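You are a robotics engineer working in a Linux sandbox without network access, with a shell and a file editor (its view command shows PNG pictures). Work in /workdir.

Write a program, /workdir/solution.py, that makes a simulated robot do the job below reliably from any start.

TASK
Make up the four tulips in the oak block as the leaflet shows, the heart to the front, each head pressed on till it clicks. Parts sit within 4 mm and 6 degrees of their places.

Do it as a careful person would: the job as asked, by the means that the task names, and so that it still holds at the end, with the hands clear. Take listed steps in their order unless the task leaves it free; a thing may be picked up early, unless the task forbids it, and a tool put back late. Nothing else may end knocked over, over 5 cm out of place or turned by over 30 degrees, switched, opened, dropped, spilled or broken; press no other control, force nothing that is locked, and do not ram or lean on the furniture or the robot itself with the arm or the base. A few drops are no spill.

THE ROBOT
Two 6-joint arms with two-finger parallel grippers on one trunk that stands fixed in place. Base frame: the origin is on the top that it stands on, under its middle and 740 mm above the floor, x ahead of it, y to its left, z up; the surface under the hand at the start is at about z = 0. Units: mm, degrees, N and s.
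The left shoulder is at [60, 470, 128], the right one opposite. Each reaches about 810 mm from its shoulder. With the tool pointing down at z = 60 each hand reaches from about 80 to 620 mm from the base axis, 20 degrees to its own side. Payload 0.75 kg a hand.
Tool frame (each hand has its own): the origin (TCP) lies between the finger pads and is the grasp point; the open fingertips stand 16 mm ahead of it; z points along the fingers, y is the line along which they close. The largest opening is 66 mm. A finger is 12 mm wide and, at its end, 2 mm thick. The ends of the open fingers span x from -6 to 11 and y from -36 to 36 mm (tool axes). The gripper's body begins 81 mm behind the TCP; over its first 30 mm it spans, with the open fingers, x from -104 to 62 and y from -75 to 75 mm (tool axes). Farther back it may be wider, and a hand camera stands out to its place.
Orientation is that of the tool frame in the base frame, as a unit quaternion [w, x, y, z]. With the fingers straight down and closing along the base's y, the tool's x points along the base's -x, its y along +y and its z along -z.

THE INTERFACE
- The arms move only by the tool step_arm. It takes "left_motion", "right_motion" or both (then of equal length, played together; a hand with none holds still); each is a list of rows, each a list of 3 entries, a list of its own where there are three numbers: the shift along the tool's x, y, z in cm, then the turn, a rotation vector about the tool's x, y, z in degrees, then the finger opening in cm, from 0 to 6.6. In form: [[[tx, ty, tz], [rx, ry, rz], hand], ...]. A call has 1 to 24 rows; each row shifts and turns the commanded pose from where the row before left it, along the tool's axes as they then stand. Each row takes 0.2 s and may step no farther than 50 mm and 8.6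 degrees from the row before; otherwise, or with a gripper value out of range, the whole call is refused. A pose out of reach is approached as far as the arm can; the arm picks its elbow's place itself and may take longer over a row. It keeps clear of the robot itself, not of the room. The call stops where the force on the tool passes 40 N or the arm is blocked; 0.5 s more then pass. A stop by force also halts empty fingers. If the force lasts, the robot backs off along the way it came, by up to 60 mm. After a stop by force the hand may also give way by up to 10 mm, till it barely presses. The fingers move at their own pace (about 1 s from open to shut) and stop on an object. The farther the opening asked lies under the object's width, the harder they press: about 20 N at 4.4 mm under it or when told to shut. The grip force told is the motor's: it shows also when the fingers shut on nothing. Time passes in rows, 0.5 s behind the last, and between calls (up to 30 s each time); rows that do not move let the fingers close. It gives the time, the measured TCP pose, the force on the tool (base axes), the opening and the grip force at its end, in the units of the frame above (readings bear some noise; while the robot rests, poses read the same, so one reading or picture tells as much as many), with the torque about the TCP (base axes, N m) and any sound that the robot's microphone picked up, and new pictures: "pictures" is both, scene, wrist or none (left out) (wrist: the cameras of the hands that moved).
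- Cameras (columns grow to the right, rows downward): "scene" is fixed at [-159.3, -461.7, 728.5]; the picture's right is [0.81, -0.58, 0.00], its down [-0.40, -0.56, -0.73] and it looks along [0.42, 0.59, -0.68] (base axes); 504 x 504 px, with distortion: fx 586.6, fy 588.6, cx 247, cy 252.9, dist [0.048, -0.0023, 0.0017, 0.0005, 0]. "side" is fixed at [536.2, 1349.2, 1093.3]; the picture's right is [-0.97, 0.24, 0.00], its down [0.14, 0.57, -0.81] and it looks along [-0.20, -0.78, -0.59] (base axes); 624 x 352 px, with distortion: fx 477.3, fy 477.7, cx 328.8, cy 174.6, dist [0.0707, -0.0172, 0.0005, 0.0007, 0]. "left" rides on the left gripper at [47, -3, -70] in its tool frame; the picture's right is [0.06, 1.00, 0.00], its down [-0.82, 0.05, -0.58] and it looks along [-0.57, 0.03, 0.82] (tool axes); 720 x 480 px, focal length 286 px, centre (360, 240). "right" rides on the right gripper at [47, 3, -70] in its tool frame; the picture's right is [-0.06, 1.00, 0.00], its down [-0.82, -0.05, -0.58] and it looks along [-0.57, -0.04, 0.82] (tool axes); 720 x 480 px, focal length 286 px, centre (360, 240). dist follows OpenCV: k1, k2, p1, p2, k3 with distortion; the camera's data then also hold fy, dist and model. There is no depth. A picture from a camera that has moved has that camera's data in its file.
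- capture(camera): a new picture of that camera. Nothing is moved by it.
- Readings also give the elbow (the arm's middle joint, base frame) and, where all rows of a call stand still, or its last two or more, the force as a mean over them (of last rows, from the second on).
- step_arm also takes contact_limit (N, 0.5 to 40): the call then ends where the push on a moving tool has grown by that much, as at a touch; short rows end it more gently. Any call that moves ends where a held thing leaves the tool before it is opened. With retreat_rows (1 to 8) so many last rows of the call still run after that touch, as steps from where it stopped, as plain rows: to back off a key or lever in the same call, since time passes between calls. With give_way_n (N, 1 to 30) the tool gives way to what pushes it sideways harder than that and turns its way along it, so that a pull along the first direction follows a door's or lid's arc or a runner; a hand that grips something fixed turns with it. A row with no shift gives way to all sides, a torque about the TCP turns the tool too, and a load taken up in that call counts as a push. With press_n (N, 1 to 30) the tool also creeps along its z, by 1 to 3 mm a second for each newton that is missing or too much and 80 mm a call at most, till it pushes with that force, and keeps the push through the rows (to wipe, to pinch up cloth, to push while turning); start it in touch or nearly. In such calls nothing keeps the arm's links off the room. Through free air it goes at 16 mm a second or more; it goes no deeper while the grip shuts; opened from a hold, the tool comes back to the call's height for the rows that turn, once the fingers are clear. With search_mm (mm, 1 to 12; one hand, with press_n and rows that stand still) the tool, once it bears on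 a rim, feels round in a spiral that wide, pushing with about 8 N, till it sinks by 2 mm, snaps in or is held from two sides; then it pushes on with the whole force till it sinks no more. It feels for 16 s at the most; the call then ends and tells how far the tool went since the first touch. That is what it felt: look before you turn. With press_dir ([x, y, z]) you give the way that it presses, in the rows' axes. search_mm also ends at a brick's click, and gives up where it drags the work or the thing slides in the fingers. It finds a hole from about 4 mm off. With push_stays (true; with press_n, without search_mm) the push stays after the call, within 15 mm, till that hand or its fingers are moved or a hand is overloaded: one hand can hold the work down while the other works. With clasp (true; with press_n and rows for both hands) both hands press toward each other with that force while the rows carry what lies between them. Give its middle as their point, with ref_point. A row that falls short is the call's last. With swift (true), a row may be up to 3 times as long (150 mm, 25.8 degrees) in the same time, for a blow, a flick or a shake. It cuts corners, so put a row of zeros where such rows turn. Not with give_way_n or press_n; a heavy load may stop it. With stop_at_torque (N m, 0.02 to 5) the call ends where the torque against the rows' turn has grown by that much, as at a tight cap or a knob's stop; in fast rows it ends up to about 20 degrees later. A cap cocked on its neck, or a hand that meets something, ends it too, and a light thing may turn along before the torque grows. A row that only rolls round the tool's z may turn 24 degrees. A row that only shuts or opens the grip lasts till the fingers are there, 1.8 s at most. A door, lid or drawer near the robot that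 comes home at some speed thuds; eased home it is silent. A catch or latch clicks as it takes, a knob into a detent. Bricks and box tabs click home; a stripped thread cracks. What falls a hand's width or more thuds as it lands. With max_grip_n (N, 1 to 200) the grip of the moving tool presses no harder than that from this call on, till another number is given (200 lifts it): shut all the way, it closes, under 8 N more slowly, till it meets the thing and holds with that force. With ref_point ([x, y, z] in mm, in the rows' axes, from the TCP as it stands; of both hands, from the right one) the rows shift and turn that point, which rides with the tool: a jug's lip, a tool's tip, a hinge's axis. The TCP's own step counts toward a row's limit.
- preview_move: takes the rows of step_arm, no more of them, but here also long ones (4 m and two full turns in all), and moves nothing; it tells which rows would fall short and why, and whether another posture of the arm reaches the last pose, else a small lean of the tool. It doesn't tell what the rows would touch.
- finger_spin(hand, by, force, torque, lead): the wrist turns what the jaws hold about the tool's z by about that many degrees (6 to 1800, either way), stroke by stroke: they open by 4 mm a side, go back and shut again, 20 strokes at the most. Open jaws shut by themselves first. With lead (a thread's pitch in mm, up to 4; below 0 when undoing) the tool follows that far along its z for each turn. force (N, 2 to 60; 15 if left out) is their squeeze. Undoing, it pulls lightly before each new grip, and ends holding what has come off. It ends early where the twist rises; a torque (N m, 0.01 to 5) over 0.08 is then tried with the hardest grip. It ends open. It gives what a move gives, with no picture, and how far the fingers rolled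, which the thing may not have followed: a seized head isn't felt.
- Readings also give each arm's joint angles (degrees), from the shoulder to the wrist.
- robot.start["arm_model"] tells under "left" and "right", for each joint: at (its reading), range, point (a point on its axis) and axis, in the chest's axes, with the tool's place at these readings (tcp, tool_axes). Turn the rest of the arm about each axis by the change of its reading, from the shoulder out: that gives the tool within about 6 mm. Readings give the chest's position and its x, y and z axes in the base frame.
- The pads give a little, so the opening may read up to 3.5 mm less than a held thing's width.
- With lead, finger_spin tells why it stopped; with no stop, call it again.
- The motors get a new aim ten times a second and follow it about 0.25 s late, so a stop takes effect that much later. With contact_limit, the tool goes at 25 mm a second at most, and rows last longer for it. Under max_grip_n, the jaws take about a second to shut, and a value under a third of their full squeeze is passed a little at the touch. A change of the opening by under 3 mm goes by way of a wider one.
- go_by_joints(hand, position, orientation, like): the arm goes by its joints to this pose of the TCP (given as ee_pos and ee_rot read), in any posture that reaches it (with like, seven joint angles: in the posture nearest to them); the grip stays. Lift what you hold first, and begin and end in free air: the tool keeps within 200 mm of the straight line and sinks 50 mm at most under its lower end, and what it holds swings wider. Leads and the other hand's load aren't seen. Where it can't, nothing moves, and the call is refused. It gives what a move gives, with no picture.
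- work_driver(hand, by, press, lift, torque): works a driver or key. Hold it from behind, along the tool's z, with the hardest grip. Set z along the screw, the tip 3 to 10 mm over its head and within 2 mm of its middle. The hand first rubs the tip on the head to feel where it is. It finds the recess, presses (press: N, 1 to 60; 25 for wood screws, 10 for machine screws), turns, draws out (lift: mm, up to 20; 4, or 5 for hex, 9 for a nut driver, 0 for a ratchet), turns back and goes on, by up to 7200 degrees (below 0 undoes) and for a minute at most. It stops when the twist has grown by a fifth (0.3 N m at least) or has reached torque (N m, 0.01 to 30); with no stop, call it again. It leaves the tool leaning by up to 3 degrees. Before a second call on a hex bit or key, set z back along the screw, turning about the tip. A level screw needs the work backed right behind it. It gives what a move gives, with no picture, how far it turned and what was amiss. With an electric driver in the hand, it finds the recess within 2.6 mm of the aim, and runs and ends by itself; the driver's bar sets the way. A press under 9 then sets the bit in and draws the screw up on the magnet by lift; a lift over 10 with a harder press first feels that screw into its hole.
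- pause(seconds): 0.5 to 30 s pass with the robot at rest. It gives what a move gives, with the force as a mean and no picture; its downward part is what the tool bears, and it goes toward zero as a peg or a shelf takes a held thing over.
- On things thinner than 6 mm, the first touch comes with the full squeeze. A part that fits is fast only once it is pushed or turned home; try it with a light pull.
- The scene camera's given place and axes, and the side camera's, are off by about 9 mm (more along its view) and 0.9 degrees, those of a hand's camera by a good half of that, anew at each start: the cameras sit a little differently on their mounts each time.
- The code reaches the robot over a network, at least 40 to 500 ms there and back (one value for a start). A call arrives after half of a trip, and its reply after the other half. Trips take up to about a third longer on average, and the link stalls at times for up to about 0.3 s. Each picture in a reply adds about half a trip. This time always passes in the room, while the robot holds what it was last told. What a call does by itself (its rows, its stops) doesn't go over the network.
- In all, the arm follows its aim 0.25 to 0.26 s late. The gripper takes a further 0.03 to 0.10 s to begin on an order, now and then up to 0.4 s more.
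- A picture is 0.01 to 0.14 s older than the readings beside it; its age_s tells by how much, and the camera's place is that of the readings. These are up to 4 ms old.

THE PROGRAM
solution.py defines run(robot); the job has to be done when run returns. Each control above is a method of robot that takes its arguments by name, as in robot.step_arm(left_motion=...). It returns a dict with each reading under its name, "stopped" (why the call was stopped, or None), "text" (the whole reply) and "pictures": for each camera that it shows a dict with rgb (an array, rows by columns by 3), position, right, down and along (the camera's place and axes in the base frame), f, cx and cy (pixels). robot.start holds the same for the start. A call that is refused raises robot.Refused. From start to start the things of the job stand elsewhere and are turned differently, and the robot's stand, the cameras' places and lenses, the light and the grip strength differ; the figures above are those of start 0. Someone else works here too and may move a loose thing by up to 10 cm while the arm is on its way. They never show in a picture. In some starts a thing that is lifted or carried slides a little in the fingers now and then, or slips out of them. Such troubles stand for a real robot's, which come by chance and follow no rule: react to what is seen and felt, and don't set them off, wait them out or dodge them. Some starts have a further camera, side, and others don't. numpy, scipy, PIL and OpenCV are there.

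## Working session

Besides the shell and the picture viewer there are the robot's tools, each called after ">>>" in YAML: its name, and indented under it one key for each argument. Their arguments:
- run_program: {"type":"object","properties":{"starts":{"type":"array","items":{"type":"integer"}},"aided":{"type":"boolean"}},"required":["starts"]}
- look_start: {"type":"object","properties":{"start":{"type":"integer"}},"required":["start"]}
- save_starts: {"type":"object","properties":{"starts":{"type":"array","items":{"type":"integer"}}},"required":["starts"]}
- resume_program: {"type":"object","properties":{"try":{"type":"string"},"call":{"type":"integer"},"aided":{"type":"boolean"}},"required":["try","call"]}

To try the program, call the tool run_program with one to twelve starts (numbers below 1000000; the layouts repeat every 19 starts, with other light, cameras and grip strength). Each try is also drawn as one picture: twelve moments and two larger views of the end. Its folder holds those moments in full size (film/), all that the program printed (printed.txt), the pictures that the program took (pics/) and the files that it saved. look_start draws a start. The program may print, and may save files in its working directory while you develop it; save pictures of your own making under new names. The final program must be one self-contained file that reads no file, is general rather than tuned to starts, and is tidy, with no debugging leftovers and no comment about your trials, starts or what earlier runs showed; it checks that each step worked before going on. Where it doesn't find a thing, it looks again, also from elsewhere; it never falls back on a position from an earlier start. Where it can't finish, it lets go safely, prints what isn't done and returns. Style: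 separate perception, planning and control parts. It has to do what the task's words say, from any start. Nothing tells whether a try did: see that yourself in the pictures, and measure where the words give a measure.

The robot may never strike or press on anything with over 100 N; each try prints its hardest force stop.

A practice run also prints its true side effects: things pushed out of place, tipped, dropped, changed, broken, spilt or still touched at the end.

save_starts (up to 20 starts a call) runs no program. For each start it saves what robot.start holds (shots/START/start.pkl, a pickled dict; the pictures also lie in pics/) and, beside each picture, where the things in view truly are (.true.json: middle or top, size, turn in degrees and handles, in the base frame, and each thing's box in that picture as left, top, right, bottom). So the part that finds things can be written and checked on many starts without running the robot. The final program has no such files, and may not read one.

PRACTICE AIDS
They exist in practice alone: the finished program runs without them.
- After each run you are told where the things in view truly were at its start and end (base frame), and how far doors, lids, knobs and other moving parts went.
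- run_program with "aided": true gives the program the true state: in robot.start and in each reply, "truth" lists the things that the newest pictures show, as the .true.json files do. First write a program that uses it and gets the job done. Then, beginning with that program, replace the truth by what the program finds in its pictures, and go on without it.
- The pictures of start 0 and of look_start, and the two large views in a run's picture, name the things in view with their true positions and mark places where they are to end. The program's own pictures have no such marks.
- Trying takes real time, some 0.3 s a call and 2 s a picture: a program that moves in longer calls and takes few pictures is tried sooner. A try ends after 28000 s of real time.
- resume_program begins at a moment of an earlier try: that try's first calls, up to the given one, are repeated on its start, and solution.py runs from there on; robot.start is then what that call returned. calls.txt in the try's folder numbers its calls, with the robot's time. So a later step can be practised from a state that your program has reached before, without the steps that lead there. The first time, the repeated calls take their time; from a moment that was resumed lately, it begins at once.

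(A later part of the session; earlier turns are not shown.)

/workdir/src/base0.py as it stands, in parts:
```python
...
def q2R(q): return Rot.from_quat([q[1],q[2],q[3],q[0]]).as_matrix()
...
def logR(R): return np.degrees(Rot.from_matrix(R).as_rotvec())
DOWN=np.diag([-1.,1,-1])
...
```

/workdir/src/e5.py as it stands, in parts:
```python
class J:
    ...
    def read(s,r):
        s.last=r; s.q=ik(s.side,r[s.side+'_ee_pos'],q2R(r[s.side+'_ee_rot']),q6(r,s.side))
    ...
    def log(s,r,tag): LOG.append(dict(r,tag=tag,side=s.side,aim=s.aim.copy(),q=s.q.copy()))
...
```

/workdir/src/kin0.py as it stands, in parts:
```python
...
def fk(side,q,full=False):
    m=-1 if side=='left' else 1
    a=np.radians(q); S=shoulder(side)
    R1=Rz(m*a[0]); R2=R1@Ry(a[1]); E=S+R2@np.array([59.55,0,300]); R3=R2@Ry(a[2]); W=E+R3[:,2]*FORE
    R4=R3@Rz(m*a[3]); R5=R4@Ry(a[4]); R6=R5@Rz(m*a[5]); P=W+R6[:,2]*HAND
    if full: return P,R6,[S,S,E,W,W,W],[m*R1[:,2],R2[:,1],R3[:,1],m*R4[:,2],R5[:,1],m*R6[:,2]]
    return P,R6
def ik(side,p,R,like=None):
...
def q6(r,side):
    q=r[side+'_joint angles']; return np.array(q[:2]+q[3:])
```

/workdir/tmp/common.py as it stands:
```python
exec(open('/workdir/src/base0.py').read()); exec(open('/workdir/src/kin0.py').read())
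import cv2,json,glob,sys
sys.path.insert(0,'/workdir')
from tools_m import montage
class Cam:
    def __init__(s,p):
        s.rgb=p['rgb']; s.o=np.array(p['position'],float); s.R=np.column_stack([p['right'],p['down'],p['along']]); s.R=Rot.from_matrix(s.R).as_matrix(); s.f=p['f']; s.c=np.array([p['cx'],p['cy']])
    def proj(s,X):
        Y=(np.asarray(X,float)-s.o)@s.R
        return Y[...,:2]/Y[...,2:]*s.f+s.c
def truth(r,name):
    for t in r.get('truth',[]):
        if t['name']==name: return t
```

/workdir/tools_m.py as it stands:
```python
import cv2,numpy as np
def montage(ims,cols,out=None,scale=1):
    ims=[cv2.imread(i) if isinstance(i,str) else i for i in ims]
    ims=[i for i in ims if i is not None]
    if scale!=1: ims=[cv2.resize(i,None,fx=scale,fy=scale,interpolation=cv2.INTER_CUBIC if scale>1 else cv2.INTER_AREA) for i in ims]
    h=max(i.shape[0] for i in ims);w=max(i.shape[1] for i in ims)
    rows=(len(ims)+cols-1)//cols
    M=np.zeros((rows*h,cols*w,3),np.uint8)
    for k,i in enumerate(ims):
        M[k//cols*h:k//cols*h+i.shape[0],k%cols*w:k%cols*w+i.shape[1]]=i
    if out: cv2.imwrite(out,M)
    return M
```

```bash
cd /workdir; cat > tmp/a6.py <<'E'
exec(open('tmp/common.py').read())
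def jac(side,q,back=0):
    P,R,pts,ax=fk(side,q,True); P=P-R[:,2]*back
    return np.array([np.r_[np.cross(a,(P-p)/1000),a] for p,a in zip(pts,ax)]).T
L=pickle.load(open('runs/008_start0/log.pkl','rb'))
def tau(r): s=r['side']; return jac(s,r['q'],199.7).T@np.r_[r[s+'_force'],r[s+'_wrist_torque']]
if __name__=='__main__':
  for r in L:
    if r['tag'] in('null','gbj','big','press','down','pause'): print(r['side'][0],r['tag'],r.get('F',''),r['aim']-r['q'],tau(r),np.array(r[r['side']+'_ee_pos']))
E
python3 tmp/a6.py
```

```text
l null  [-0.07 -0.65  1.02 -0.09 -1.01  0.02] [ 0.22 -0.07  0.2  -0.06 -0.21 -0.01] [336.4 111.4 270. ]
r null  [ 0.01 -0.35  0.52  0.03 -0.74  0.13] [ 0.38 -0.23  0.35 -0.05 -0.16  0.  ] [ 312.  -167.3  229.3]
l big  [-0.03  0.66  0.91 -1.68 -0.97  1.64] [-0.28 -1.26 -1.39  0.11  0.29  0.08] [300.1 100.9 207.9]
l pause  [ 0.01  0.74  0.45 -1.2  -0.49  1.11] [ 0.09 -1.18 -0.6   0.   -0.13  0.01] [299.6 101.2 206.4]
l pause  [ 0.    0.7   0.43 -1.35 -0.51  1.33] [ 0.06 -0.71 -0.35  0.03 -0.1   0.03] [299.4 101.3 205.7]
l pause  [-0.08  0.69  0.25 -0.99 -0.44  1.  ] [-0.13 -0.84 -0.16 -0.01 -0.06 -0.02] [299.  101.3 205. ]
l big  [ 0.07 -1.29  0.31  0.09 -0.49 -0.03] [ 0.1   1.73  1.62 -0.08 -0.27 -0.02] [302.3 299.2 265. ]
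r big  [-0.13  0.41  0.73 -0.83 -1.3   0.75] [-0.08 -1.51 -0.7   0.08  0.24  0.05] [300.6 -21.5 206.6]
r pause  [ 0.01  0.5   0.06 -0.49 -0.21  0.56] [-0.09 -0.99  0.11 -0.04 -0.22 -0.03] [299.7 -21.2 203.8]
r pause  [ 0.01  0.4   0.12 -0.62 -0.18  0.63] [ 0.01 -1.33 -0.07 -0.05 -0.15 -0.07] [299.6 -20.8 203.2]
r pause  [-0.03  0.3   0.09 -0.55 -0.28  0.5 ] [-0.26 -0.95  0.25 -0.03 -0.11 -0.03] [299.5 -20.9 202.2]
r big  [-0.23 -1.31 -0.12  0.34 -0.07 -0.19] [ 0.32  2.19  1.68 -0.07 -0.25  0.04] [ 302.1 -298.5  262.6]
l big  [ 0.21  0.91  0.67 -1.33 -0.66  1.56] [-0.22 -1.33 -1.53  0.07  0.28  0.04] [260.1  72.2 158.9]
l down  [-0.07  2.48  0.43 -0.23 -0.48  1.22] [-0.2  -5.08 -2.33  0.01 -0.2   0.04] [259.7  66.3  66.4]
l press [0, 0, -4] [-0.17  1.19  0.93 -0.33 -0.76  1.61] [-0.41 -3.21 -2.99 -0.07  0.3  -0.03] [258.6  68.5  66.4]
l press [0, 0, -8] [-0.02  2.4   1.47  1.06 -1.26  1.49] [-0.72 -5.41 -6.53 -0.29  0.43 -0.15] [258.8  70.7  66.4]
l press [0, 0, -12] [ 0.12  3.38  2.22  2.45 -1.99  1.06] [-1.51 -8.85 -9.67 -0.38  0.39 -0.13] [259.7  72.3  66.2]
l press [0, 0, -16] [ 0.42  4.58  2.92  3.8  -2.57  0.96] [-0.01 -0.32 -0.03 -0.   -0.29 -0.01] [261.2  74.3  67. ]
l press [0, 0, -20] [ 0.56  5.53  3.75  4.76 -3.41  1.44] [-0.62 -2.5  -3.4  -0.19  0.13 -0.11] [262.3  76.3  66.7]
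l press [3, 0, -20] [ 0.43  5.59  3.63  4.24 -2.7   1.54] [ 0.34 -1.6  -3.34 -0.13  0.32 -0.07] [272.3  82.4  66.5]
l press [-3, 0, -20] [ 1.2   5.91  3.73  4.08 -3.47  2.37] [-0.18 -3.28 -3.26  0.03  0.38  0.03] [253.8  73.4  66.5]
l press [0, 3, -20] [ 0.32  6.16  4.11  5.23 -2.71  1.29] [ 0.65 -4.13 -4.26 -0.14 -0.26 -0.09] [265.   81.2  66.8]
l press [0, -3, -20] [ 1.    5.74  2.77  3.77 -2.84  1.61] [-0.47 -3.07  0.12  0.04  0.34  0.05] [257.2  73.5  66.5]
l press [0, 0, -10] [ 0.19  3.54  2.34  3.56 -2.04  1.22] [ 0.25  1.32  1.37  0.07 -0.29  0.04] [262.1  66.2  77.2]
l press [0, 0, 0] [ 0.04  3.33  2.51  3.06 -1.85  1.8 ] [-0.4   1.92  1.33  0.05 -0.29  0.07] [267.1  48.6 114.3]
l big  [ 0.13  3.62  2.25 -1.49  1.11  1.61] [ 0.27  1.73  1.93 -0.05 -0.22 -0.  ] [297.2 296.5 301. ]
l big  [-1.6   4.99  3.58  2.55 -1.26 -0.43] [-0.31 -0.92  1.82 -0.03  0.34 -0.01] [256.9  64.7 208.5]
l down  [-1.46  5.03  4.93  2.87 -1.5  -0.4 ] [ 0.02 -1.09 -1.26  0.07  0.31  0.02] [266.9  46.5 110.4]
l press [0, 0, -4] [-1.53  2.3   4.44  3.07 -1.24 -0.58] [ 0.01  2.3   1.58  0.08 -0.25  0.05] [268.8  33.7 142. ]
l press [0, 0, -8] [-1.55  3.27  5.27  3.35 -1.3  -0.5 ] [-0.05  1.11 -1.36  0.02 -0.3  -0.01] [268.5  34.6 142. ]
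l press [0, 0, -12] [-1.55  4.15  5.16  3.21 -1.22 -0.48] [ 0.09 -0.71 -1.25 -0.06 -0.2  -0.03] [265.7  38.5 135.7]
l press [0, 0, -16] [-1.55  4.84  4.96  3.34 -1.44 -0.54] [ 0.31 -1.56 -0.09 -0.09 -0.29 -0.04] [263.   44.1 127.4]
l press [0, 0, -20] [-1.49  4.92  5.03  3.38 -1.24 -0.69] [ 0.17 -1.24 -1.31 -0.06 -0.02 -0.04] [261.5  47.6 116. ]
l press [3, 0, -20] [-1.3   4.86  4.71  2.55 -1.55 -0.34] [-0.29 -1.1  -0.28  0.09  0.14  0.02] [281.3  57.2 115.9]
l press [-3, 0, -20] [-1.13  4.84  4.93  3.62 -1.23 -0.57] [-0.06 -1.32 -1.05 -0.07 -0.3  -0.04] [242.5  42.7 112.7]
l press [0, 3, -20] [-1.48  4.79  5.    2.94 -1.3  -0.48] [ 0.27 -0.51 -0.93  0.05 -0.33 -0.  ] [267.9  57.2 111.7]
l press [0, -3, -20] [-1.09  4.78  3.95  3.52 -1.63 -0.56] [-0.1  -1.04  1.54 -0.05  0.3   0.02] [254.4  45.6 111.9]
l press [0, 0, -10] [-1.66  2.84  3.88  2.79 -1.25 -0.51] [-0.1   3.    2.02  0.08 -0.24  0.05] [262.4  41.1 123.8]
l press [0, 0, 0] [-1.64  2.85  3.87  3.38 -1.73 -0.65] [-0.03  2.38  1.64  0.07  0.23  0.01] [269.4  34.3 156.1]
l big  [ 0.19  4.26  2.77 -1.82  1.13  1.95] [ 0.08  1.76 -1.01 -0.05 -0.29  0.04] [296.1 296.2 307.2]
r big  [ 0.36 -0.43 -0.02 -1.15 -1.14  0.87] [-0.5  -1.53  1.52  0.1   0.26  0.06] [260.3  66.  142.7]
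r down  [ 0.2   1.01  0.72  0.17 -0.37  0.52] [-0.14 -6.11 -3.95  0.03  0.2   0.05] [261.7  74.3  59.7]
r press [0, 0, -4] [ 0.02  1.34  0.83  1.23 -0.    0.27] [ 0.53 -8.58 -4.18 -0.17 -0.3  -0.08] [260.9  73.   59.6]
r press [0, 0, -8] [ 0.1   2.61  1.91  2.13 -0.03  0.64] [  0.09 -12.48  -8.62  -0.26  -0.03  -0.14] [260.5  72.3  59.8]
r press [0, 0, -12] [0.21 4.07 2.73 2.87 0.63 0.82] [-0.11  0.62 -0.13  0.1  -0.22  0.06] [258.7  72.5  60.4]
r press [0, 0, -16] [0.26 5.25 3.63 4.55 0.61 0.91] [ 0.33 -3.76 -3.38 -0.19 -0.08 -0.09] [258.8  71.5  59.8]
r press [0, 0, -20] [0.4  6.48 4.68 5.63 0.59 0.39] [ 0.29 -8.34 -7.13 -0.15 -0.01 -0.05] [259.1  70.6  59.7]
r press [3, 0, -20] [-1.64  6.62  4.58  3.3   1.    1.21] [ 4.19 -8.8  -4.77 -0.   -0.54  0.02] [259.2  69.4  59.8]
r press [-3, 0, -20] [ 2.46  6.9   4.44  5.97 -0.16  0.54] [ -4.45 -11.28  -7.92  -0.54   0.18   0.03] [256.8  68.5  60. ]
r press [0, 3, -20] [ 0.99  6.82  3.55  4.42 -0.21  0.37] [-1.1  -9.06 -4.3   0.05  0.01  0.06] [255.8  68.9  59.8]
r press [0, -3, -20] [-0.62  7.    4.78  5.68  1.25  0.29] [ 1.69 -9.16 -8.39 -0.25 -0.36 -0.07] [256.2  68.5  59.9]
r press [0, 0, -10] [0.23 3.95 2.61 2.36 0.08 1.12] [-0.28  0.17  1.57  0.15  0.07  0.13] [260.9  73.5  67.7]
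r press [0, 0, 0] [0.23 1.95 2.89 2.2  0.22 1.46] [-0.24  3.02  1.46  0.12  0.12  0.09] [269.1  90.6 101.9]
r big  [ 3.49  1.91  2.08 -3.66  2.46  5.41] [ 0.17  2.36 -0.99 -0.06 -0.28  0.05] [ 310.8 -299.4  292. ]
r gbj  [ 0.33  0.4  -0.14 -0.25 -0.02  0.45] [-0.34 -0.67 -0.82  0.05  0.26 -0.01] [ 299.7 -251.6  231.5]
r null  [ 0.18  0.23 -0.19 -0.17  0.12  0.3 ] [-0.1  -0.52 -0.58  0.09  0.29 -0.03] [ 299.8 -250.8  230.3]
r null  [ 0.19  0.26 -0.3  -0.17  0.19  0.3 ] [-0.4  -0.56 -0.69  0.08  0.24 -0.03] [ 299.7 -250.9  229.9]
r gbj  [ 0.15  0.28 -1.11 -0.24  0.58  0.33] [-0.06 -1.43  1.35  0.06 -0.2  -0.04] [ 299.  -251.   295.9]
r null  [ 0.16  0.21 -0.9  -0.24  0.44  0.34] [-0.52 -1.1   1.27  0.04 -0.29 -0.02] [ 299.2 -250.9  296.6]
r null  [ 0.16  0.17 -0.79 -0.24  0.37  0.34] [-0.01 -0.64  1.28  0.08 -0.2  -0.03] [ 299.3 -250.8  296.9]
```

```bash
cd /workdir; cat > tmp/a7.py <<'E'
exec(open('tmp/a6.py').read().split("if __name__")[0])
S=pickle.load(open('shots/0/start.pkl','rb'))
def T(p,R): M=np.eye(4); M[:3,:3]=R; M[:3,3]=p; return M
E={s:T(S[s+'_ee_pos'],q2R(S[s+'_ee_rot']))@np.linalg.inv(T(np.round(S[s+'_ee_pos']),DOWN)) for s in('left','right')}
dead=set(); prev={}
for r in L:
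    s=r['side']
    if r['stopped']: dead.add(s)
    if s in dead: continue
    M=E[s]@T(*fk(s,r['aim'])); a=ik(s,M[:3,3],M[:3,:3],r['q']); d=a-r['q']
    tt=jac(s,r['q']).T@np.r_[r[s+'_force'],r[s+'_wrist_torque']]
    if r['tag'] in('big','press','down','pause'): print(s[0],r['tag'],d,tt,tau(r)[:3],r[s+'_force'])
    if r['tag']=='pulse' and s=='left': print(r['n'],'lead',prev['d']+r['amp'],'moved',r['q']-prev['q'],'rest',d[:3])
    if r['tag']=='ramp' and s=='left': print('ramp',d,r['q']-prev['q'])
    prev=dict(d=d,q=r['q'])
E
python3 tmp/a7.py | cut -c1-150
```

```text
l big [-0.02  0.58  0.54 -0.1  -0.6  -0.12] [-0.19 -2.   -2.13 -0.45  0.04  0.08] [-0.28 -1.26 -1.39] [0.3, -0.8, 5.2]
1 lead [0.45 1.95 0.92 0.28 0.29 0.85] moved [ 0.05  0.73  0.36 -0.81 -0.34  0.57] rest [-0.07 -0.14  0.18]
2 lead [ 0.55 -2.82 -0.15  2.1  -0.53  0.13] moved [-0.09 -0.81  0.11  0.72 -0.42 -0.55] rest [0.02 0.67 0.07]
1 lead [-0.28  2.4   0.43 -0.52 -0.62  0.62] moved [ 0.02  1.01  0.04 -0.33  0.13  0.38] rest [-0.01 -0.34  0.03]
2 lead [ 0.63  2.02  1.08  1.51 -0.52 -0.87] moved [ 0.01  0.54  0.57  0.15  0.14 -0.31] rest [-0.02 -0.89 -0.54]
1 lead [ 0.38  1.97  0.82 -0.61  0.59 -0.71] moved [ 0.1   0.01  0.01  0.01  0.13 -0.09] rest [-0.12 -0.9  -0.55]
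2 lead [-0.71 -2.16  0.47  0.62 -1.14 -0.99] moved [-0.31 -1.28  0.38 -0.09 -0.74 -0.03] rest [ 0.19  0.38 -0.93]
1 lead [ 0.5  -0.7  -0.1  -1.07  0.93 -0.37] moved [ 0.36 -0.01 -0.02 -0.6   0.57  0.6 ] rest [-0.17  0.39 -0.91]
2 lead [ 0.27 -1.05  0.16  1.45  0.93 -0.16] moved [ 0.24  0.03 -0.21  0.48  0.69  0.28] rest [-0.41  0.36 -0.7 ]
1 lead [-0.04  3.37 -1.58 -0.49 -0.01  0.06] moved [ 0.04  1.26 -0.6  -0.33 -0.14 -0.03] rest [-0.45 -0.9  -0.1 ]
2 lead [-0.05  1.09 -1.29 -0.15 -1.44 -0.14] moved [-0.29  0.04 -0.41  0.36 -0.83 -0.67] rest [-0.16 -0.94  0.31]
1 lead [-0.77 -3.99  0.66  1.75 -0.81  0.73] moved [-0.31 -1.78  0.22 -0.02  0.    0.07] rest [0.15 0.83 0.09]
2 lead [-0.41  2.71  0.68 -0.95 -0.76  0.11] moved [ 0.51  1.5   0.46 -0.76  0.6   0.8 ] rest [-0.36 -0.67 -0.37]
1 lead [-0.53  1.81 -1.37  1.52  0.43 -0.89] moved [-0.05  0.05 -0.11  0.85  0.18 -0.48] rest [-0.31 -0.71 -0.25]
2 lead [-0.5   2.03  0.15 -0.49 -1.14 -1.68] moved [-0.11  0.15  0.19  0.06 -0.25 -0.66] rest [-0.2  -0.86 -0.44]
1 lead [ 0.39  0.4  -0.91  0.93 -1.02 -0.68] moved [ 0.19 -0.13 -0.08 -0.17 -0.21  0.44] rest [-0.4  -0.73 -0.36]
2 lead [-0.75  1.96 -1.38  1.9   0.43 -1.12] moved [-0.31 -0.01 -0.65  0.28  0.49 -0.24] rest [-0.09 -0.71  0.29]
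1 lead [-0.44 -3.62 -0.09 -1.24 -1.17 -1.1 ] moved [-0.03 -1.79  0.36 -0.56 -0.44  0.2 ] rest [-0.06  1.08 -0.07]
2 lead [-0.54 -0.3  -1.17 -0.83 -0.49 -1.33] moved [ 0.01  0.01 -0.26  0.32  0.2  -0.26] rest [-0.07  1.06  0.19]
1 lead [ 0.33  4.13 -0.99  1.08  0.11 -1.07] moved [ 0.26  1.56  0.12 -0.03  0.03  0.32] rest [-0.33 -0.49  0.07]
2 lead [0.32 0.98 0.6  1.79 0.51 0.31] moved [ 0.15 -0.02  0.2   0.12  0.42  0.11] rest [-0.48 -0.48 -0.13]
1 lead [ 0.1  -1.79  0.36  1.42  0.02 -0.2 ] moved [-0.19 -0.77  0.03  0.04 -0.32 -0.41] rest [-0.29  0.29 -0.15]
2 lead [-0.73  1.48 -1.06 -0.76 -0.16  0.87] moved [-0.15  0.37 -0.27 -0.04  0.15  0.13] rest [-0.14 -0.08  0.11]
1 lead [0.49 2.06 0.8  0.85 0.16 0.11] moved [ 0.18  0.27  0.41 -0.05 -0.19  0.08] rest [-0.32 -0.35 -0.29]
2 lead [-0.14  1.57 -1.44 -0.26 -0.98 -0.66] moved [-0.02  0.47 -0.48  0.11 -0.33  0.06] rest [-0.3  -0.82  0.18]
1 lead [ 0.28 -2.68 -1.15 -1.08 -1.07 -0.08] moved [-0.08 -1.19  0.1  -0.43 -0.03  0.28] rest [-0.22  0.36  0.08]
2 lead [-0.69 -1.55  0.59  1.8   0.43  0.1 ] moved [-0.31 -0.37  0.13  0.21  0.28  0.09] rest [ 0.09  0.73 -0.06]
1 lead [ 0.28 -1.38 -0.6   1.74 -0.97  0.23] moved [ 0.22  0.05  0.01 -0.53 -0.21  0.3 ] rest [-0.14  0.69 -0.07]
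2 lead [ 0.25  3.36 -1.06 -0.21  0.84 -1.39] moved [ 0.13  1.62 -0.29  0.27  0.16 -0.35] rest [-0.27 -0.93  0.22]
1 lead [ 0.38  1.66 -0.64  1.53  0.65 -0.45] moved [ 0.19 -0.11  0.07  0.49  0.33 -0.45] rest [-0.46 -0.82  0.16]
2 lead [-0.15 -3.45  0.73 -0.62 -1.19 -0.98] moved [-0.24 -1.64  0.63 -0.59 -0.82  0.38] rest [-0.22  0.82 -0.47]
1 lead [-0.74  3.59 -0.96 -0.44 -0.7   0.34] moved [-0.46  1.63 -0.07  0.55 -0.21 -0.57] rest [ 0.24 -0.8  -0.4 ]
2 lead [-0.4   1.12  0.76 -1.25 -0.21  0.81] moved [ 0.13  0.   -0.06  0.32  0.59 -0.27] rest [ 0.11 -0.81 -0.34]
1 lead [ 0.55 -1.75 -1.1   0.33  0.43 -0.43] moved [ 0.43 -0.57 -0.4  -0.31  0.58  0.34] rest [-0.32 -0.24  0.05]
2 lead [-0.93  2.12  1.29  1.63 -1.47  0.08] moved [ 0.03  0.7   0.45 -0.13 -0.3   0.37] rest [-0.35 -0.94 -0.4 ]
1 lead [ 0.07  1.73  1.03 -0.45 -0.09 -0.01] moved [ 0.15 -0.03 -0.2  -0.03  0.12  0.  ] rest [-0.5  -0.91 -0.2 ]
2 lead [-0.71 -3.37  0.44  0.95  0.34 -1.26] moved [-0.21 -1.78  0.04 -0.13 -0.19  0.12] rest [-0.28  0.87 -0.24]
ramp [-0.22  0.79 -0.03  0.17 -0.31 -0.41] [-0.01  0.32 -0.1   0.42 -0.01 -0.18]
ramp [-0.2   0.78  0.01  0.88 -0.21 -1.16] [ 0.03  0.24  0.08 -0.59 -0.02  0.83]
ramp [-0.1   0.87  0.14  0.66 -0.08 -0.77] [-0.04  0.15 -0.02  0.32 -0.05 -0.31]
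ramp [-0.09  0.73  0.19  0.48 -0.13 -0.41] [ 0.04  0.37  0.07  0.29  0.13 -0.27]
ramp [-0.05  0.86  0.38  0.48 -0.18 -0.32] [ 0.01  0.1  -0.08  0.12  0.13 -0.01]
ramp [ 0.04  0.8   0.32  0.28  0.08 -0.27] [-0.04  0.3   0.17  0.31 -0.18  0.04]
ramp [ 0.04  0.66  0.32  0.6   0.1  -0.43] [ 0.05  0.37  0.12 -0.21  0.06  0.25]
ramp [ 0.01  0.8   0.25  0.62  0.01 -0.52] [0.08 0.1  0.19 0.09 0.17 0.18]
ramp [-0.13  0.7   0.21  0.72 -0.19 -0.59] [0.2  0.34 0.16 0.02 0.28 0.15]
ramp [-0.08  0.88  0.31  0.37 -0.1  -0.35] [-0.    0.05  0.02  0.46 -0.01 -0.16]
ramp [-0.03  0.96  0.24 -0.07 -0.06 -0.04] [ 0.    0.15  0.19  0.56  0.04 -0.22]
ramp [-0.08  0.94  0.2   0.86 -0.21 -0.78] [ 0.1   0.26  0.15 -0.82  0.23  0.83]
ramp [-0.08  0.7   0.05  0.2  -0.16 -0.39] [-0.06  0.01  0.04  0.55 -0.14 -0.48]
ramp [-0.23  0.47 -0.03  0.59 -0.46 -0.8 ] [ 0.1  -0.   -0.04 -0.51  0.23  0.32]
ramp [-0.26  0.17 -0.1   0.44 -0.42 -0.65] [-0.02  0.06 -0.04  0.04 -0.12 -0.23]
ramp [-0.25  0.04 -0.28 -0.13 -0.31 -0.05] [-0.06 -0.1   0.07  0.46 -0.19 -0.69]
ramp [-0.31 -0.17 -0.35  0.53 -0.39 -0.48] [ 0.01 -0.02 -0.05 -0.77 -0.01  0.34]
ramp [-0.2  -0.47 -0.23  0.35 -0.56 -0.54] [-0.16  0.06 -0.24  0.06  0.09 -0.03]
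ramp [-0.27 -0.62 -0.47  0.7  -0.38 -0.7 ] [ 0.02 -0.08  0.13 -0.47 -0.26  0.08]
ramp [-0.4  -0.9  -0.51  0.58 -0.57 -0.62] [ 0.07  0.04 -0.08  0.01  0.12 -0.16]
ramp [-0.33 -1.04 -0.49  0.43 -0.53 -0.67] [-0.12 -0.09 -0.14  0.03 -0.12 -0.04]
ramp [-0.16 -0.92 -0.63  0.43 -0.24 -0.5 ] [-0.22 -0.36  0.02 -0.12 -0.38 -0.26]
ramp [-0.13 -0.96 -0.63  0.21 -0.26 -0.47] [-0.08 -0.19 -0.12  0.11 -0.06 -0.11]
ramp [-0.18 -0.88 -0.63  0.26 -0.15 -0.31] [-0.   -0.32 -0.12 -0.16 -0.19 -0.25]
ramp [-0.26 -0.95 -0.4   0.1  -0.4  -0.35] [ 0.03 -0.16 -0.35  0.04  0.17 -0.04]
ramp [-0.21 -1.03 -0.44  0.24 -0.19 -0.52] [-0.1  -0.16 -0.08 -0.26 -0.28  0.08]
ramp [-0.29 -1.13 -0.38  0.41 -0.39 -0.5 ] [ 0.03 -0.13 -0.17 -0.29  0.12 -0.11]
ramp [-0.3  -1.19 -0.36  0.42 -0.44 -0.63] [-0.05 -0.17 -0.14 -0.12 -0.04  0.04]
ramp [-0.26 -1.12 -0.38  0.26 -0.29 -0.41] [-0.09 -0.31 -0.1   0.04 -0.23 -0.3 ]
ramp [-0.25 -1.24 -0.34  0.12 -0.24 -0.36] [-0.06 -0.11 -0.15  0.03 -0.13 -0.13]
ramp [-0.31 -1.21 -0.41  0.27 -0.44 -0.57] [ 0.01 -0.27 -0.06 -0.26  0.12  0.12]
ramp [-0.1  -1.04 -0.28  0.07 -0.3  -0.15] [-0.26 -0.4  -0.25  0.08 -0.22 -0.5 ]
ramp [-0.11 -1.   -0.42  0.31 -0.3  -0.21] [-0.04 -0.27  0.02 -0.34 -0.08 -0.03]
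ramp [-0.04 -0.93 -0.49  0.27 -0.08 -0.08] [-0.12 -0.3  -0.05 -0.08 -0.31 -0.22]
ramp [-0.12 -0.9  -0.59  0.37 -0.21 -0.45] [ 0.03 -0.26 -0.02 -0.21  0.05  0.28]
ramp [-0.23 -1.01 -0.4   0.25 -0.39 -0.48] [ 0.05 -0.13 -0.31  0.01  0.09 -0.06]
ramp [-0.06 -0.7  -0.15  0.12 -0.21 -0.08] [-0.11 -0.07 -0.13  0.24 -0.1  -0.31]
ramp [-0.06 -0.46 -0.07  0.61 -0.14 -0.54] [ 0.05 -0.01  0.04 -0.38  0.01  0.55]
ramp [-0.07 -0.27  0.11  0.87 -0.25 -0.8 ] [ 0.06  0.05 -0.07 -0.15  0.19  0.34]
ramp [-0.07 -0.01  0.15  0.68 -0.25 -0.68] [ 0.05 -0.03  0.08  0.31  0.08 -0.04]
ramp [-0.02  0.22  0.07  1.1  -0.18 -1.14] [ 0.01  0.    0.2  -0.31  0.01  0.55]
ramp [-0.07  0.5   0.1   0.73 -0.33 -0.63] [ 0.1  -0.04  0.09  0.49  0.24 -0.43]
ramp [-0.03  0.7   0.21  1.02 -0.29 -1.05] [ 0.01  0.03  0.01 -0.18  0.04  0.51]
ramp [-0.13  0.9   0.15  0.75 -0.12 -0.73] [ 0.14  0.03  0.18  0.38 -0.09 -0.24]
ramp [-0.08  0.87  0.    0.41 -0.21 -0.26] [ 0.01  0.27  0.27  0.45  0.17 -0.38]
ramp [-0.02  0.93  0.15  0.35 -0.16 -0.36] [-0.01  0.17 -0.03  0.17  0.02  0.19]
ramp [ 0.05  0.88  0.09  0.89 -0.11 -0.87] [-0.02  0.28  0.17 -0.43  0.04  0.59]
ramp [ 0.06  0.85  0.21  0.28 -0.09 -0.57] [ 0.03  0.27  0.    0.73  0.05 -0.22]
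l pause [ 0.02  0.67  0.09  0.38 -0.12 -0.65] [-0.1  -1.31 -0.73 -0.19  0.05  0.01] [ 0.09 -1.18 -0.6 ] [-0.5, 1.6, 2.6]
l pause [ 0.01  0.63  0.07  0.23 -0.14 -0.43] [-0.06 -0.77 -0.42 -0.08  0.01  0.03] [ 0.06 -0.71 -0.35] [-0.3, 1.0, 1.5]
l pause [-0.07  0.62 -0.11  0.59 -0.07 -0.76] [-0.43 -0.77 -0.1  -0.1   0.29 -0.02] [-0.13 -0.84 -0.16] [-0.1, 2.2, 1.4]
l big [ 0.26 -0.74 -0.64 -0.12  0.63  0.02] [ 0.1   1.64  1.52 -0.02 -0.37 -0.02] [0.1  1.73 1.62] [0.1, -0.4, -6.3]
r big [-0.19  0.41  0.61  0.22 -1.14 -0.4 ] [-0.21 -1.78 -0.97 -0.19  0.3   0.05] [-0.08 -1.51 -0.7 ] [-0.8, -1.5, 3.6]
r pause [-0.04  0.49 -0.06  0.56 -0.05 -0.59] [-0.56 -0.64  0.47 -0.01  0.38 -0.03] [-0.09 -0.99  0.11] [-0.3, -3.7, 0.5]
r pause [-0.05  0.39 -0.    0.43 -0.02 -0.52] [-0.44 -1.08  0.18 -0.09  0.39 -0.07] [ 0.01 -1.33 -0.07] [-0.7, -3.8, 1.5]
r pause [-0.09  0.3  -0.03  0.5  -0.12 -0.65] [-0.79 -0.55  0.66  0.01  0.57 -0.03] [-0.26 -0.95  0.25] [-0.2, -4.1, 0.4]
r big [-0.16 -0.85 -0.84  0.16  0.73 -0.26] [ 0.32  1.84  1.33  0.18 -0.6   0.04] [0.32 2.19 1.68] [0.6, 1.9, -6.3]
l big [ 0.27  0.66  0.51  0.18 -0.55 -0.08] [ 0.02 -2.1  -2.3  -0.61  0.15  0.04] [-0.22 -1.33 -1.53] [0.2, -1.8, 5.3]
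l down [ 0.11  1.95  0.67  1.13 -0.82 -0.2 ] [-0.66 -6.46 -3.71 -0.94  1.81  0.04] [-0.2  -5.08 -2.33] [0.5, 2.9, 15.3]
l press [-0.    0.67  1.15  1.09 -1.08  0.12] [ 0.01 -4.77 -4.55 -1.31  1.23 -0.03] [-0.41 -3.21 -2.99] [1.5, -3.8, 10.4]
l press [ 0.15  1.86  1.71  2.51 -1.54 -0.03] [ 0.62 -8.74 -9.86 -2.97  1.73 -0.15] [-0.72 -5.41 -6.53] [4.2, -11.8, 18.3]
l press [ 0.31  2.81  2.49  3.94 -2.24 -0.49] [  0.03 -13.77 -14.59  -4.31   2.91  -0.13] [-1.51 -8.85 -9.67] [7.6, -15.1, 29.3]
r big [ 0.35 -0.45  0.02 -0.5  -0.9   0.22] [-1.84  0.41  3.46  0.46  2.57  0.06] [-0.5  -1.53  1.52] [-1.7, -12.8, -0.7]
r down [ 0.25  0.84  1.04  0.9  -0.33 -0.16] [ 0.19 -7.98 -5.82 -1.32 -0.48  0.05] [-0.14 -6.11 -3.95] [0.5, 3.2, 13.7]
r press [ 0.07  1.17  1.16  1.95  0.05 -0.4 ] [ 0.25 -9.87 -5.48 -1.45 -0.13 -0.08] [ 0.53 -8.58 -4.18] [-1.2, -3.3, 17.3]
r press [ 0.16  2.42  2.26  2.82  0.03 -0.01] [  0.94 -16.53 -12.67  -3.07  -1.83  -0.14] [  0.09 -12.48  -8.62] [1.6, 8.5, 27.8]
```

```bash
cd /workdir; python3 -c "
from tools_m import *
import cv2
f=lambda p:cv2.imread(p)[:330][::-1,::-1].copy()
montage([f('runs/004_start0/pics/%03d_left.png'%i) for i in (19,20,21,23)],2,'tmp/a.png',1.3)
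montage([cv2.imread('runs/004_start0/pics/%03d_left.png'%i)[:400][::-1,::-1].copy() for i in (28,33)],2,'tmp/b.png',1.3)
"
```

```text
(no output)
```

View /workdir/tmp/a.png

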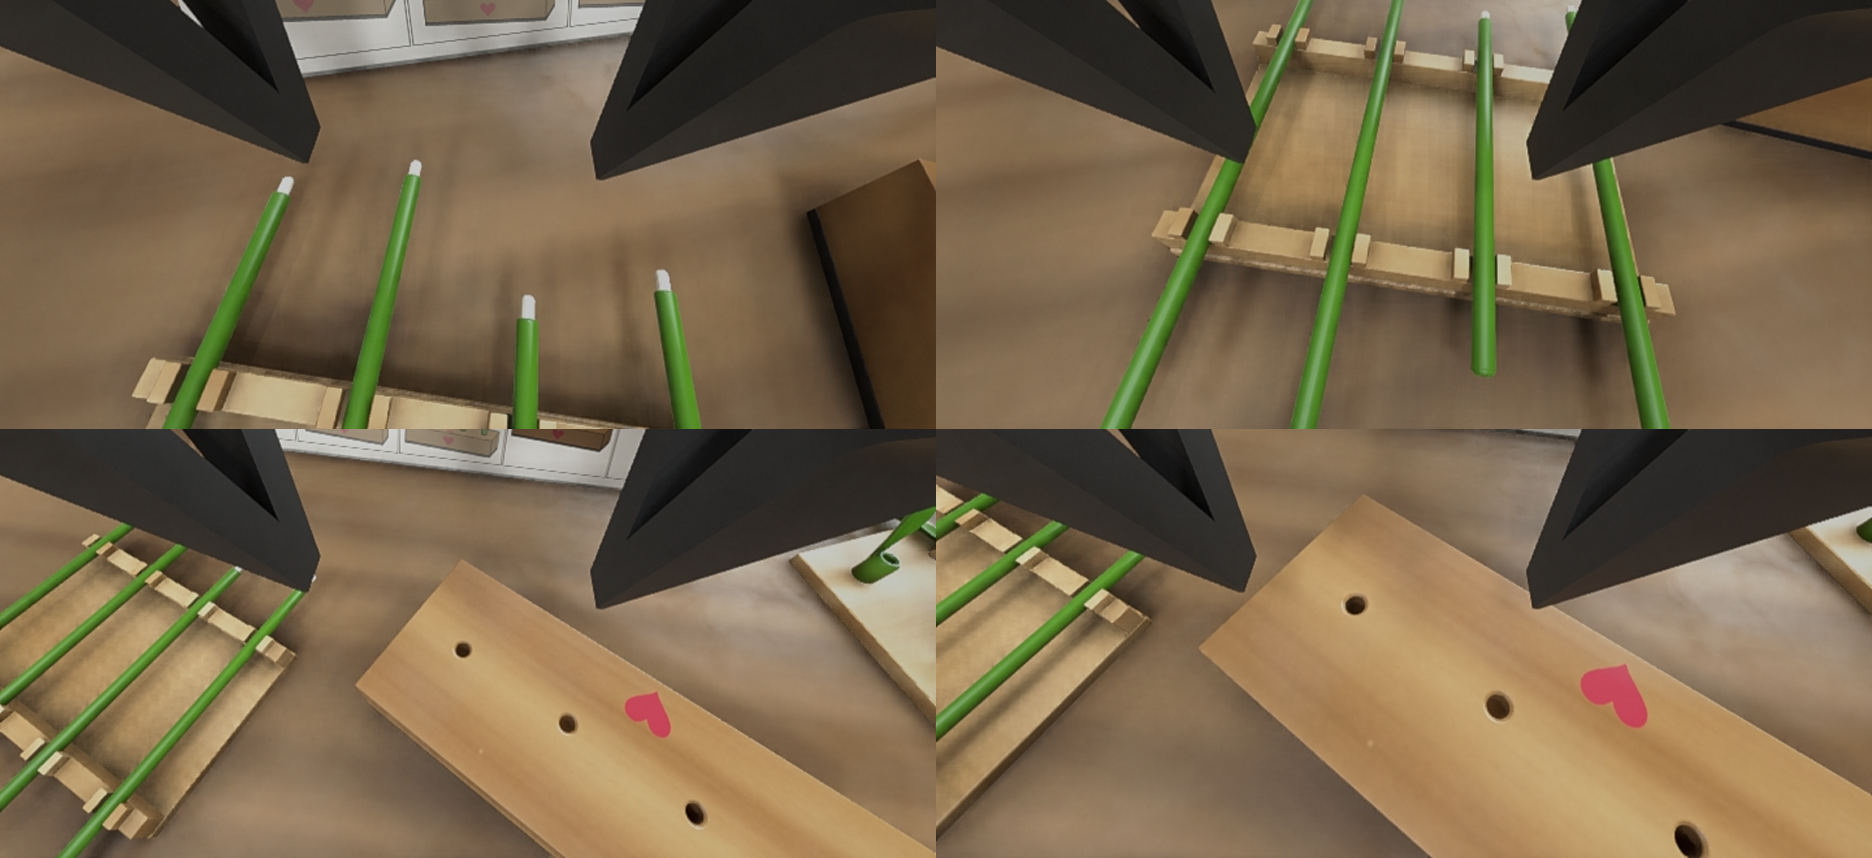

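```bash
cd /workdir; cat > tmp/a8.py <<'E'
exec(open('tmp/common.py').read())
def T(p,R): M=np.eye(4); M[:3,:3]=R; M[:3,3]=p; return M
for side in('left','right'):
  A=[]
  for st in range(19):
    r=pickle.load(open(f'shots/{st}/start.pkl','rb')); a=r['arm_model'][side]['at']; c=Cam(r['pictures'][side])
    M=np.linalg.inv(T(*fk(side,np.array(a[:2]+a[3:]))))@T(c.o,c.R); A.append(np.r_[M[:3,3],logR(M[:3,:3])])
  print(side,np.mean(A,0),np.std(A,0))
for st in (6,12):
  L=pickle.load(open(f'runs/006_start{st}/log.pkl','rb'))
  for side in('left','right'):
    A=[];B=[];C=[]
    for r in L[1:]:
        if r['side']!=side or not r['pictures']: continue
        c=Cam(r['pictures'][side]); F=T(*fk(side,q6(r,side)))
        M=np.linalg.inv(F)@T(c.o,c.R); A.append(np.r_[M[:3,3],logR(M[:3,:3])])
        M=np.linalg.inv(T(r[side+'_ee_pos'],q2R(r[side+'_ee_rot'])))@T(c.o,c.R); B.append(np.r_[M[:3,3],logR(M[:3,:3])])
        C.append(np.r_[F[:3,3]-r[side+'_ee_pos'],logR(F[:3,:3].T@q2R(r[side+'_ee_rot']))])
    print(st,side,np.mean(A,0),np.std(A,0),np.std(B,0),np.std(C,0))
E
python3 tmp/a8.py
```

```text
left [ 47.33  -2.75 -70.37 -28.11 -26.49  83.57] [0.49 0.63 0.15 0.05 0.07 0.05]
right [ 47.32   2.94 -69.42 -26.89 -28.59  90.24] [0.68 0.85 0.12 0.05 0.07 0.06]
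6 left [ 47.24  -3.42 -70.38 -28.17 -26.46  83.57] [0.65 0.3  0.36 0.05 0.06 0.05] [0.54 0.33 0.27 0.05 0.07 0.06] [0.18 0.21 0.36 0.07 0.05 0.07]
6 right [ 47.93   3.29 -70.11 -26.93 -28.62  90.19] [0.33 0.62 0.41 0.05 0.03 0.06] [0.22 0.66 0.34 0.05 0.05 0.04] [0.28 0.18 0.39 0.07 0.05 0.06]
12 left [ 47.18  -3.37 -70.33 -28.09 -26.51  83.57] [0.53 0.33 0.36 0.04 0.05 0.06] [0.51 0.23 0.28 0.05 0.04 0.06] [0.28 0.23 0.34 0.05 0.05 0.08]
12 right [ 47.95   3.11 -69.89 -26.86 -28.55  90.26] [0.32 0.6  0.45 0.04 0.05 0.05] [0.3  0.55 0.37 0.05 0.05 0.03] [0.24 0.19 0.33 0.06 0.06 0.05]
```

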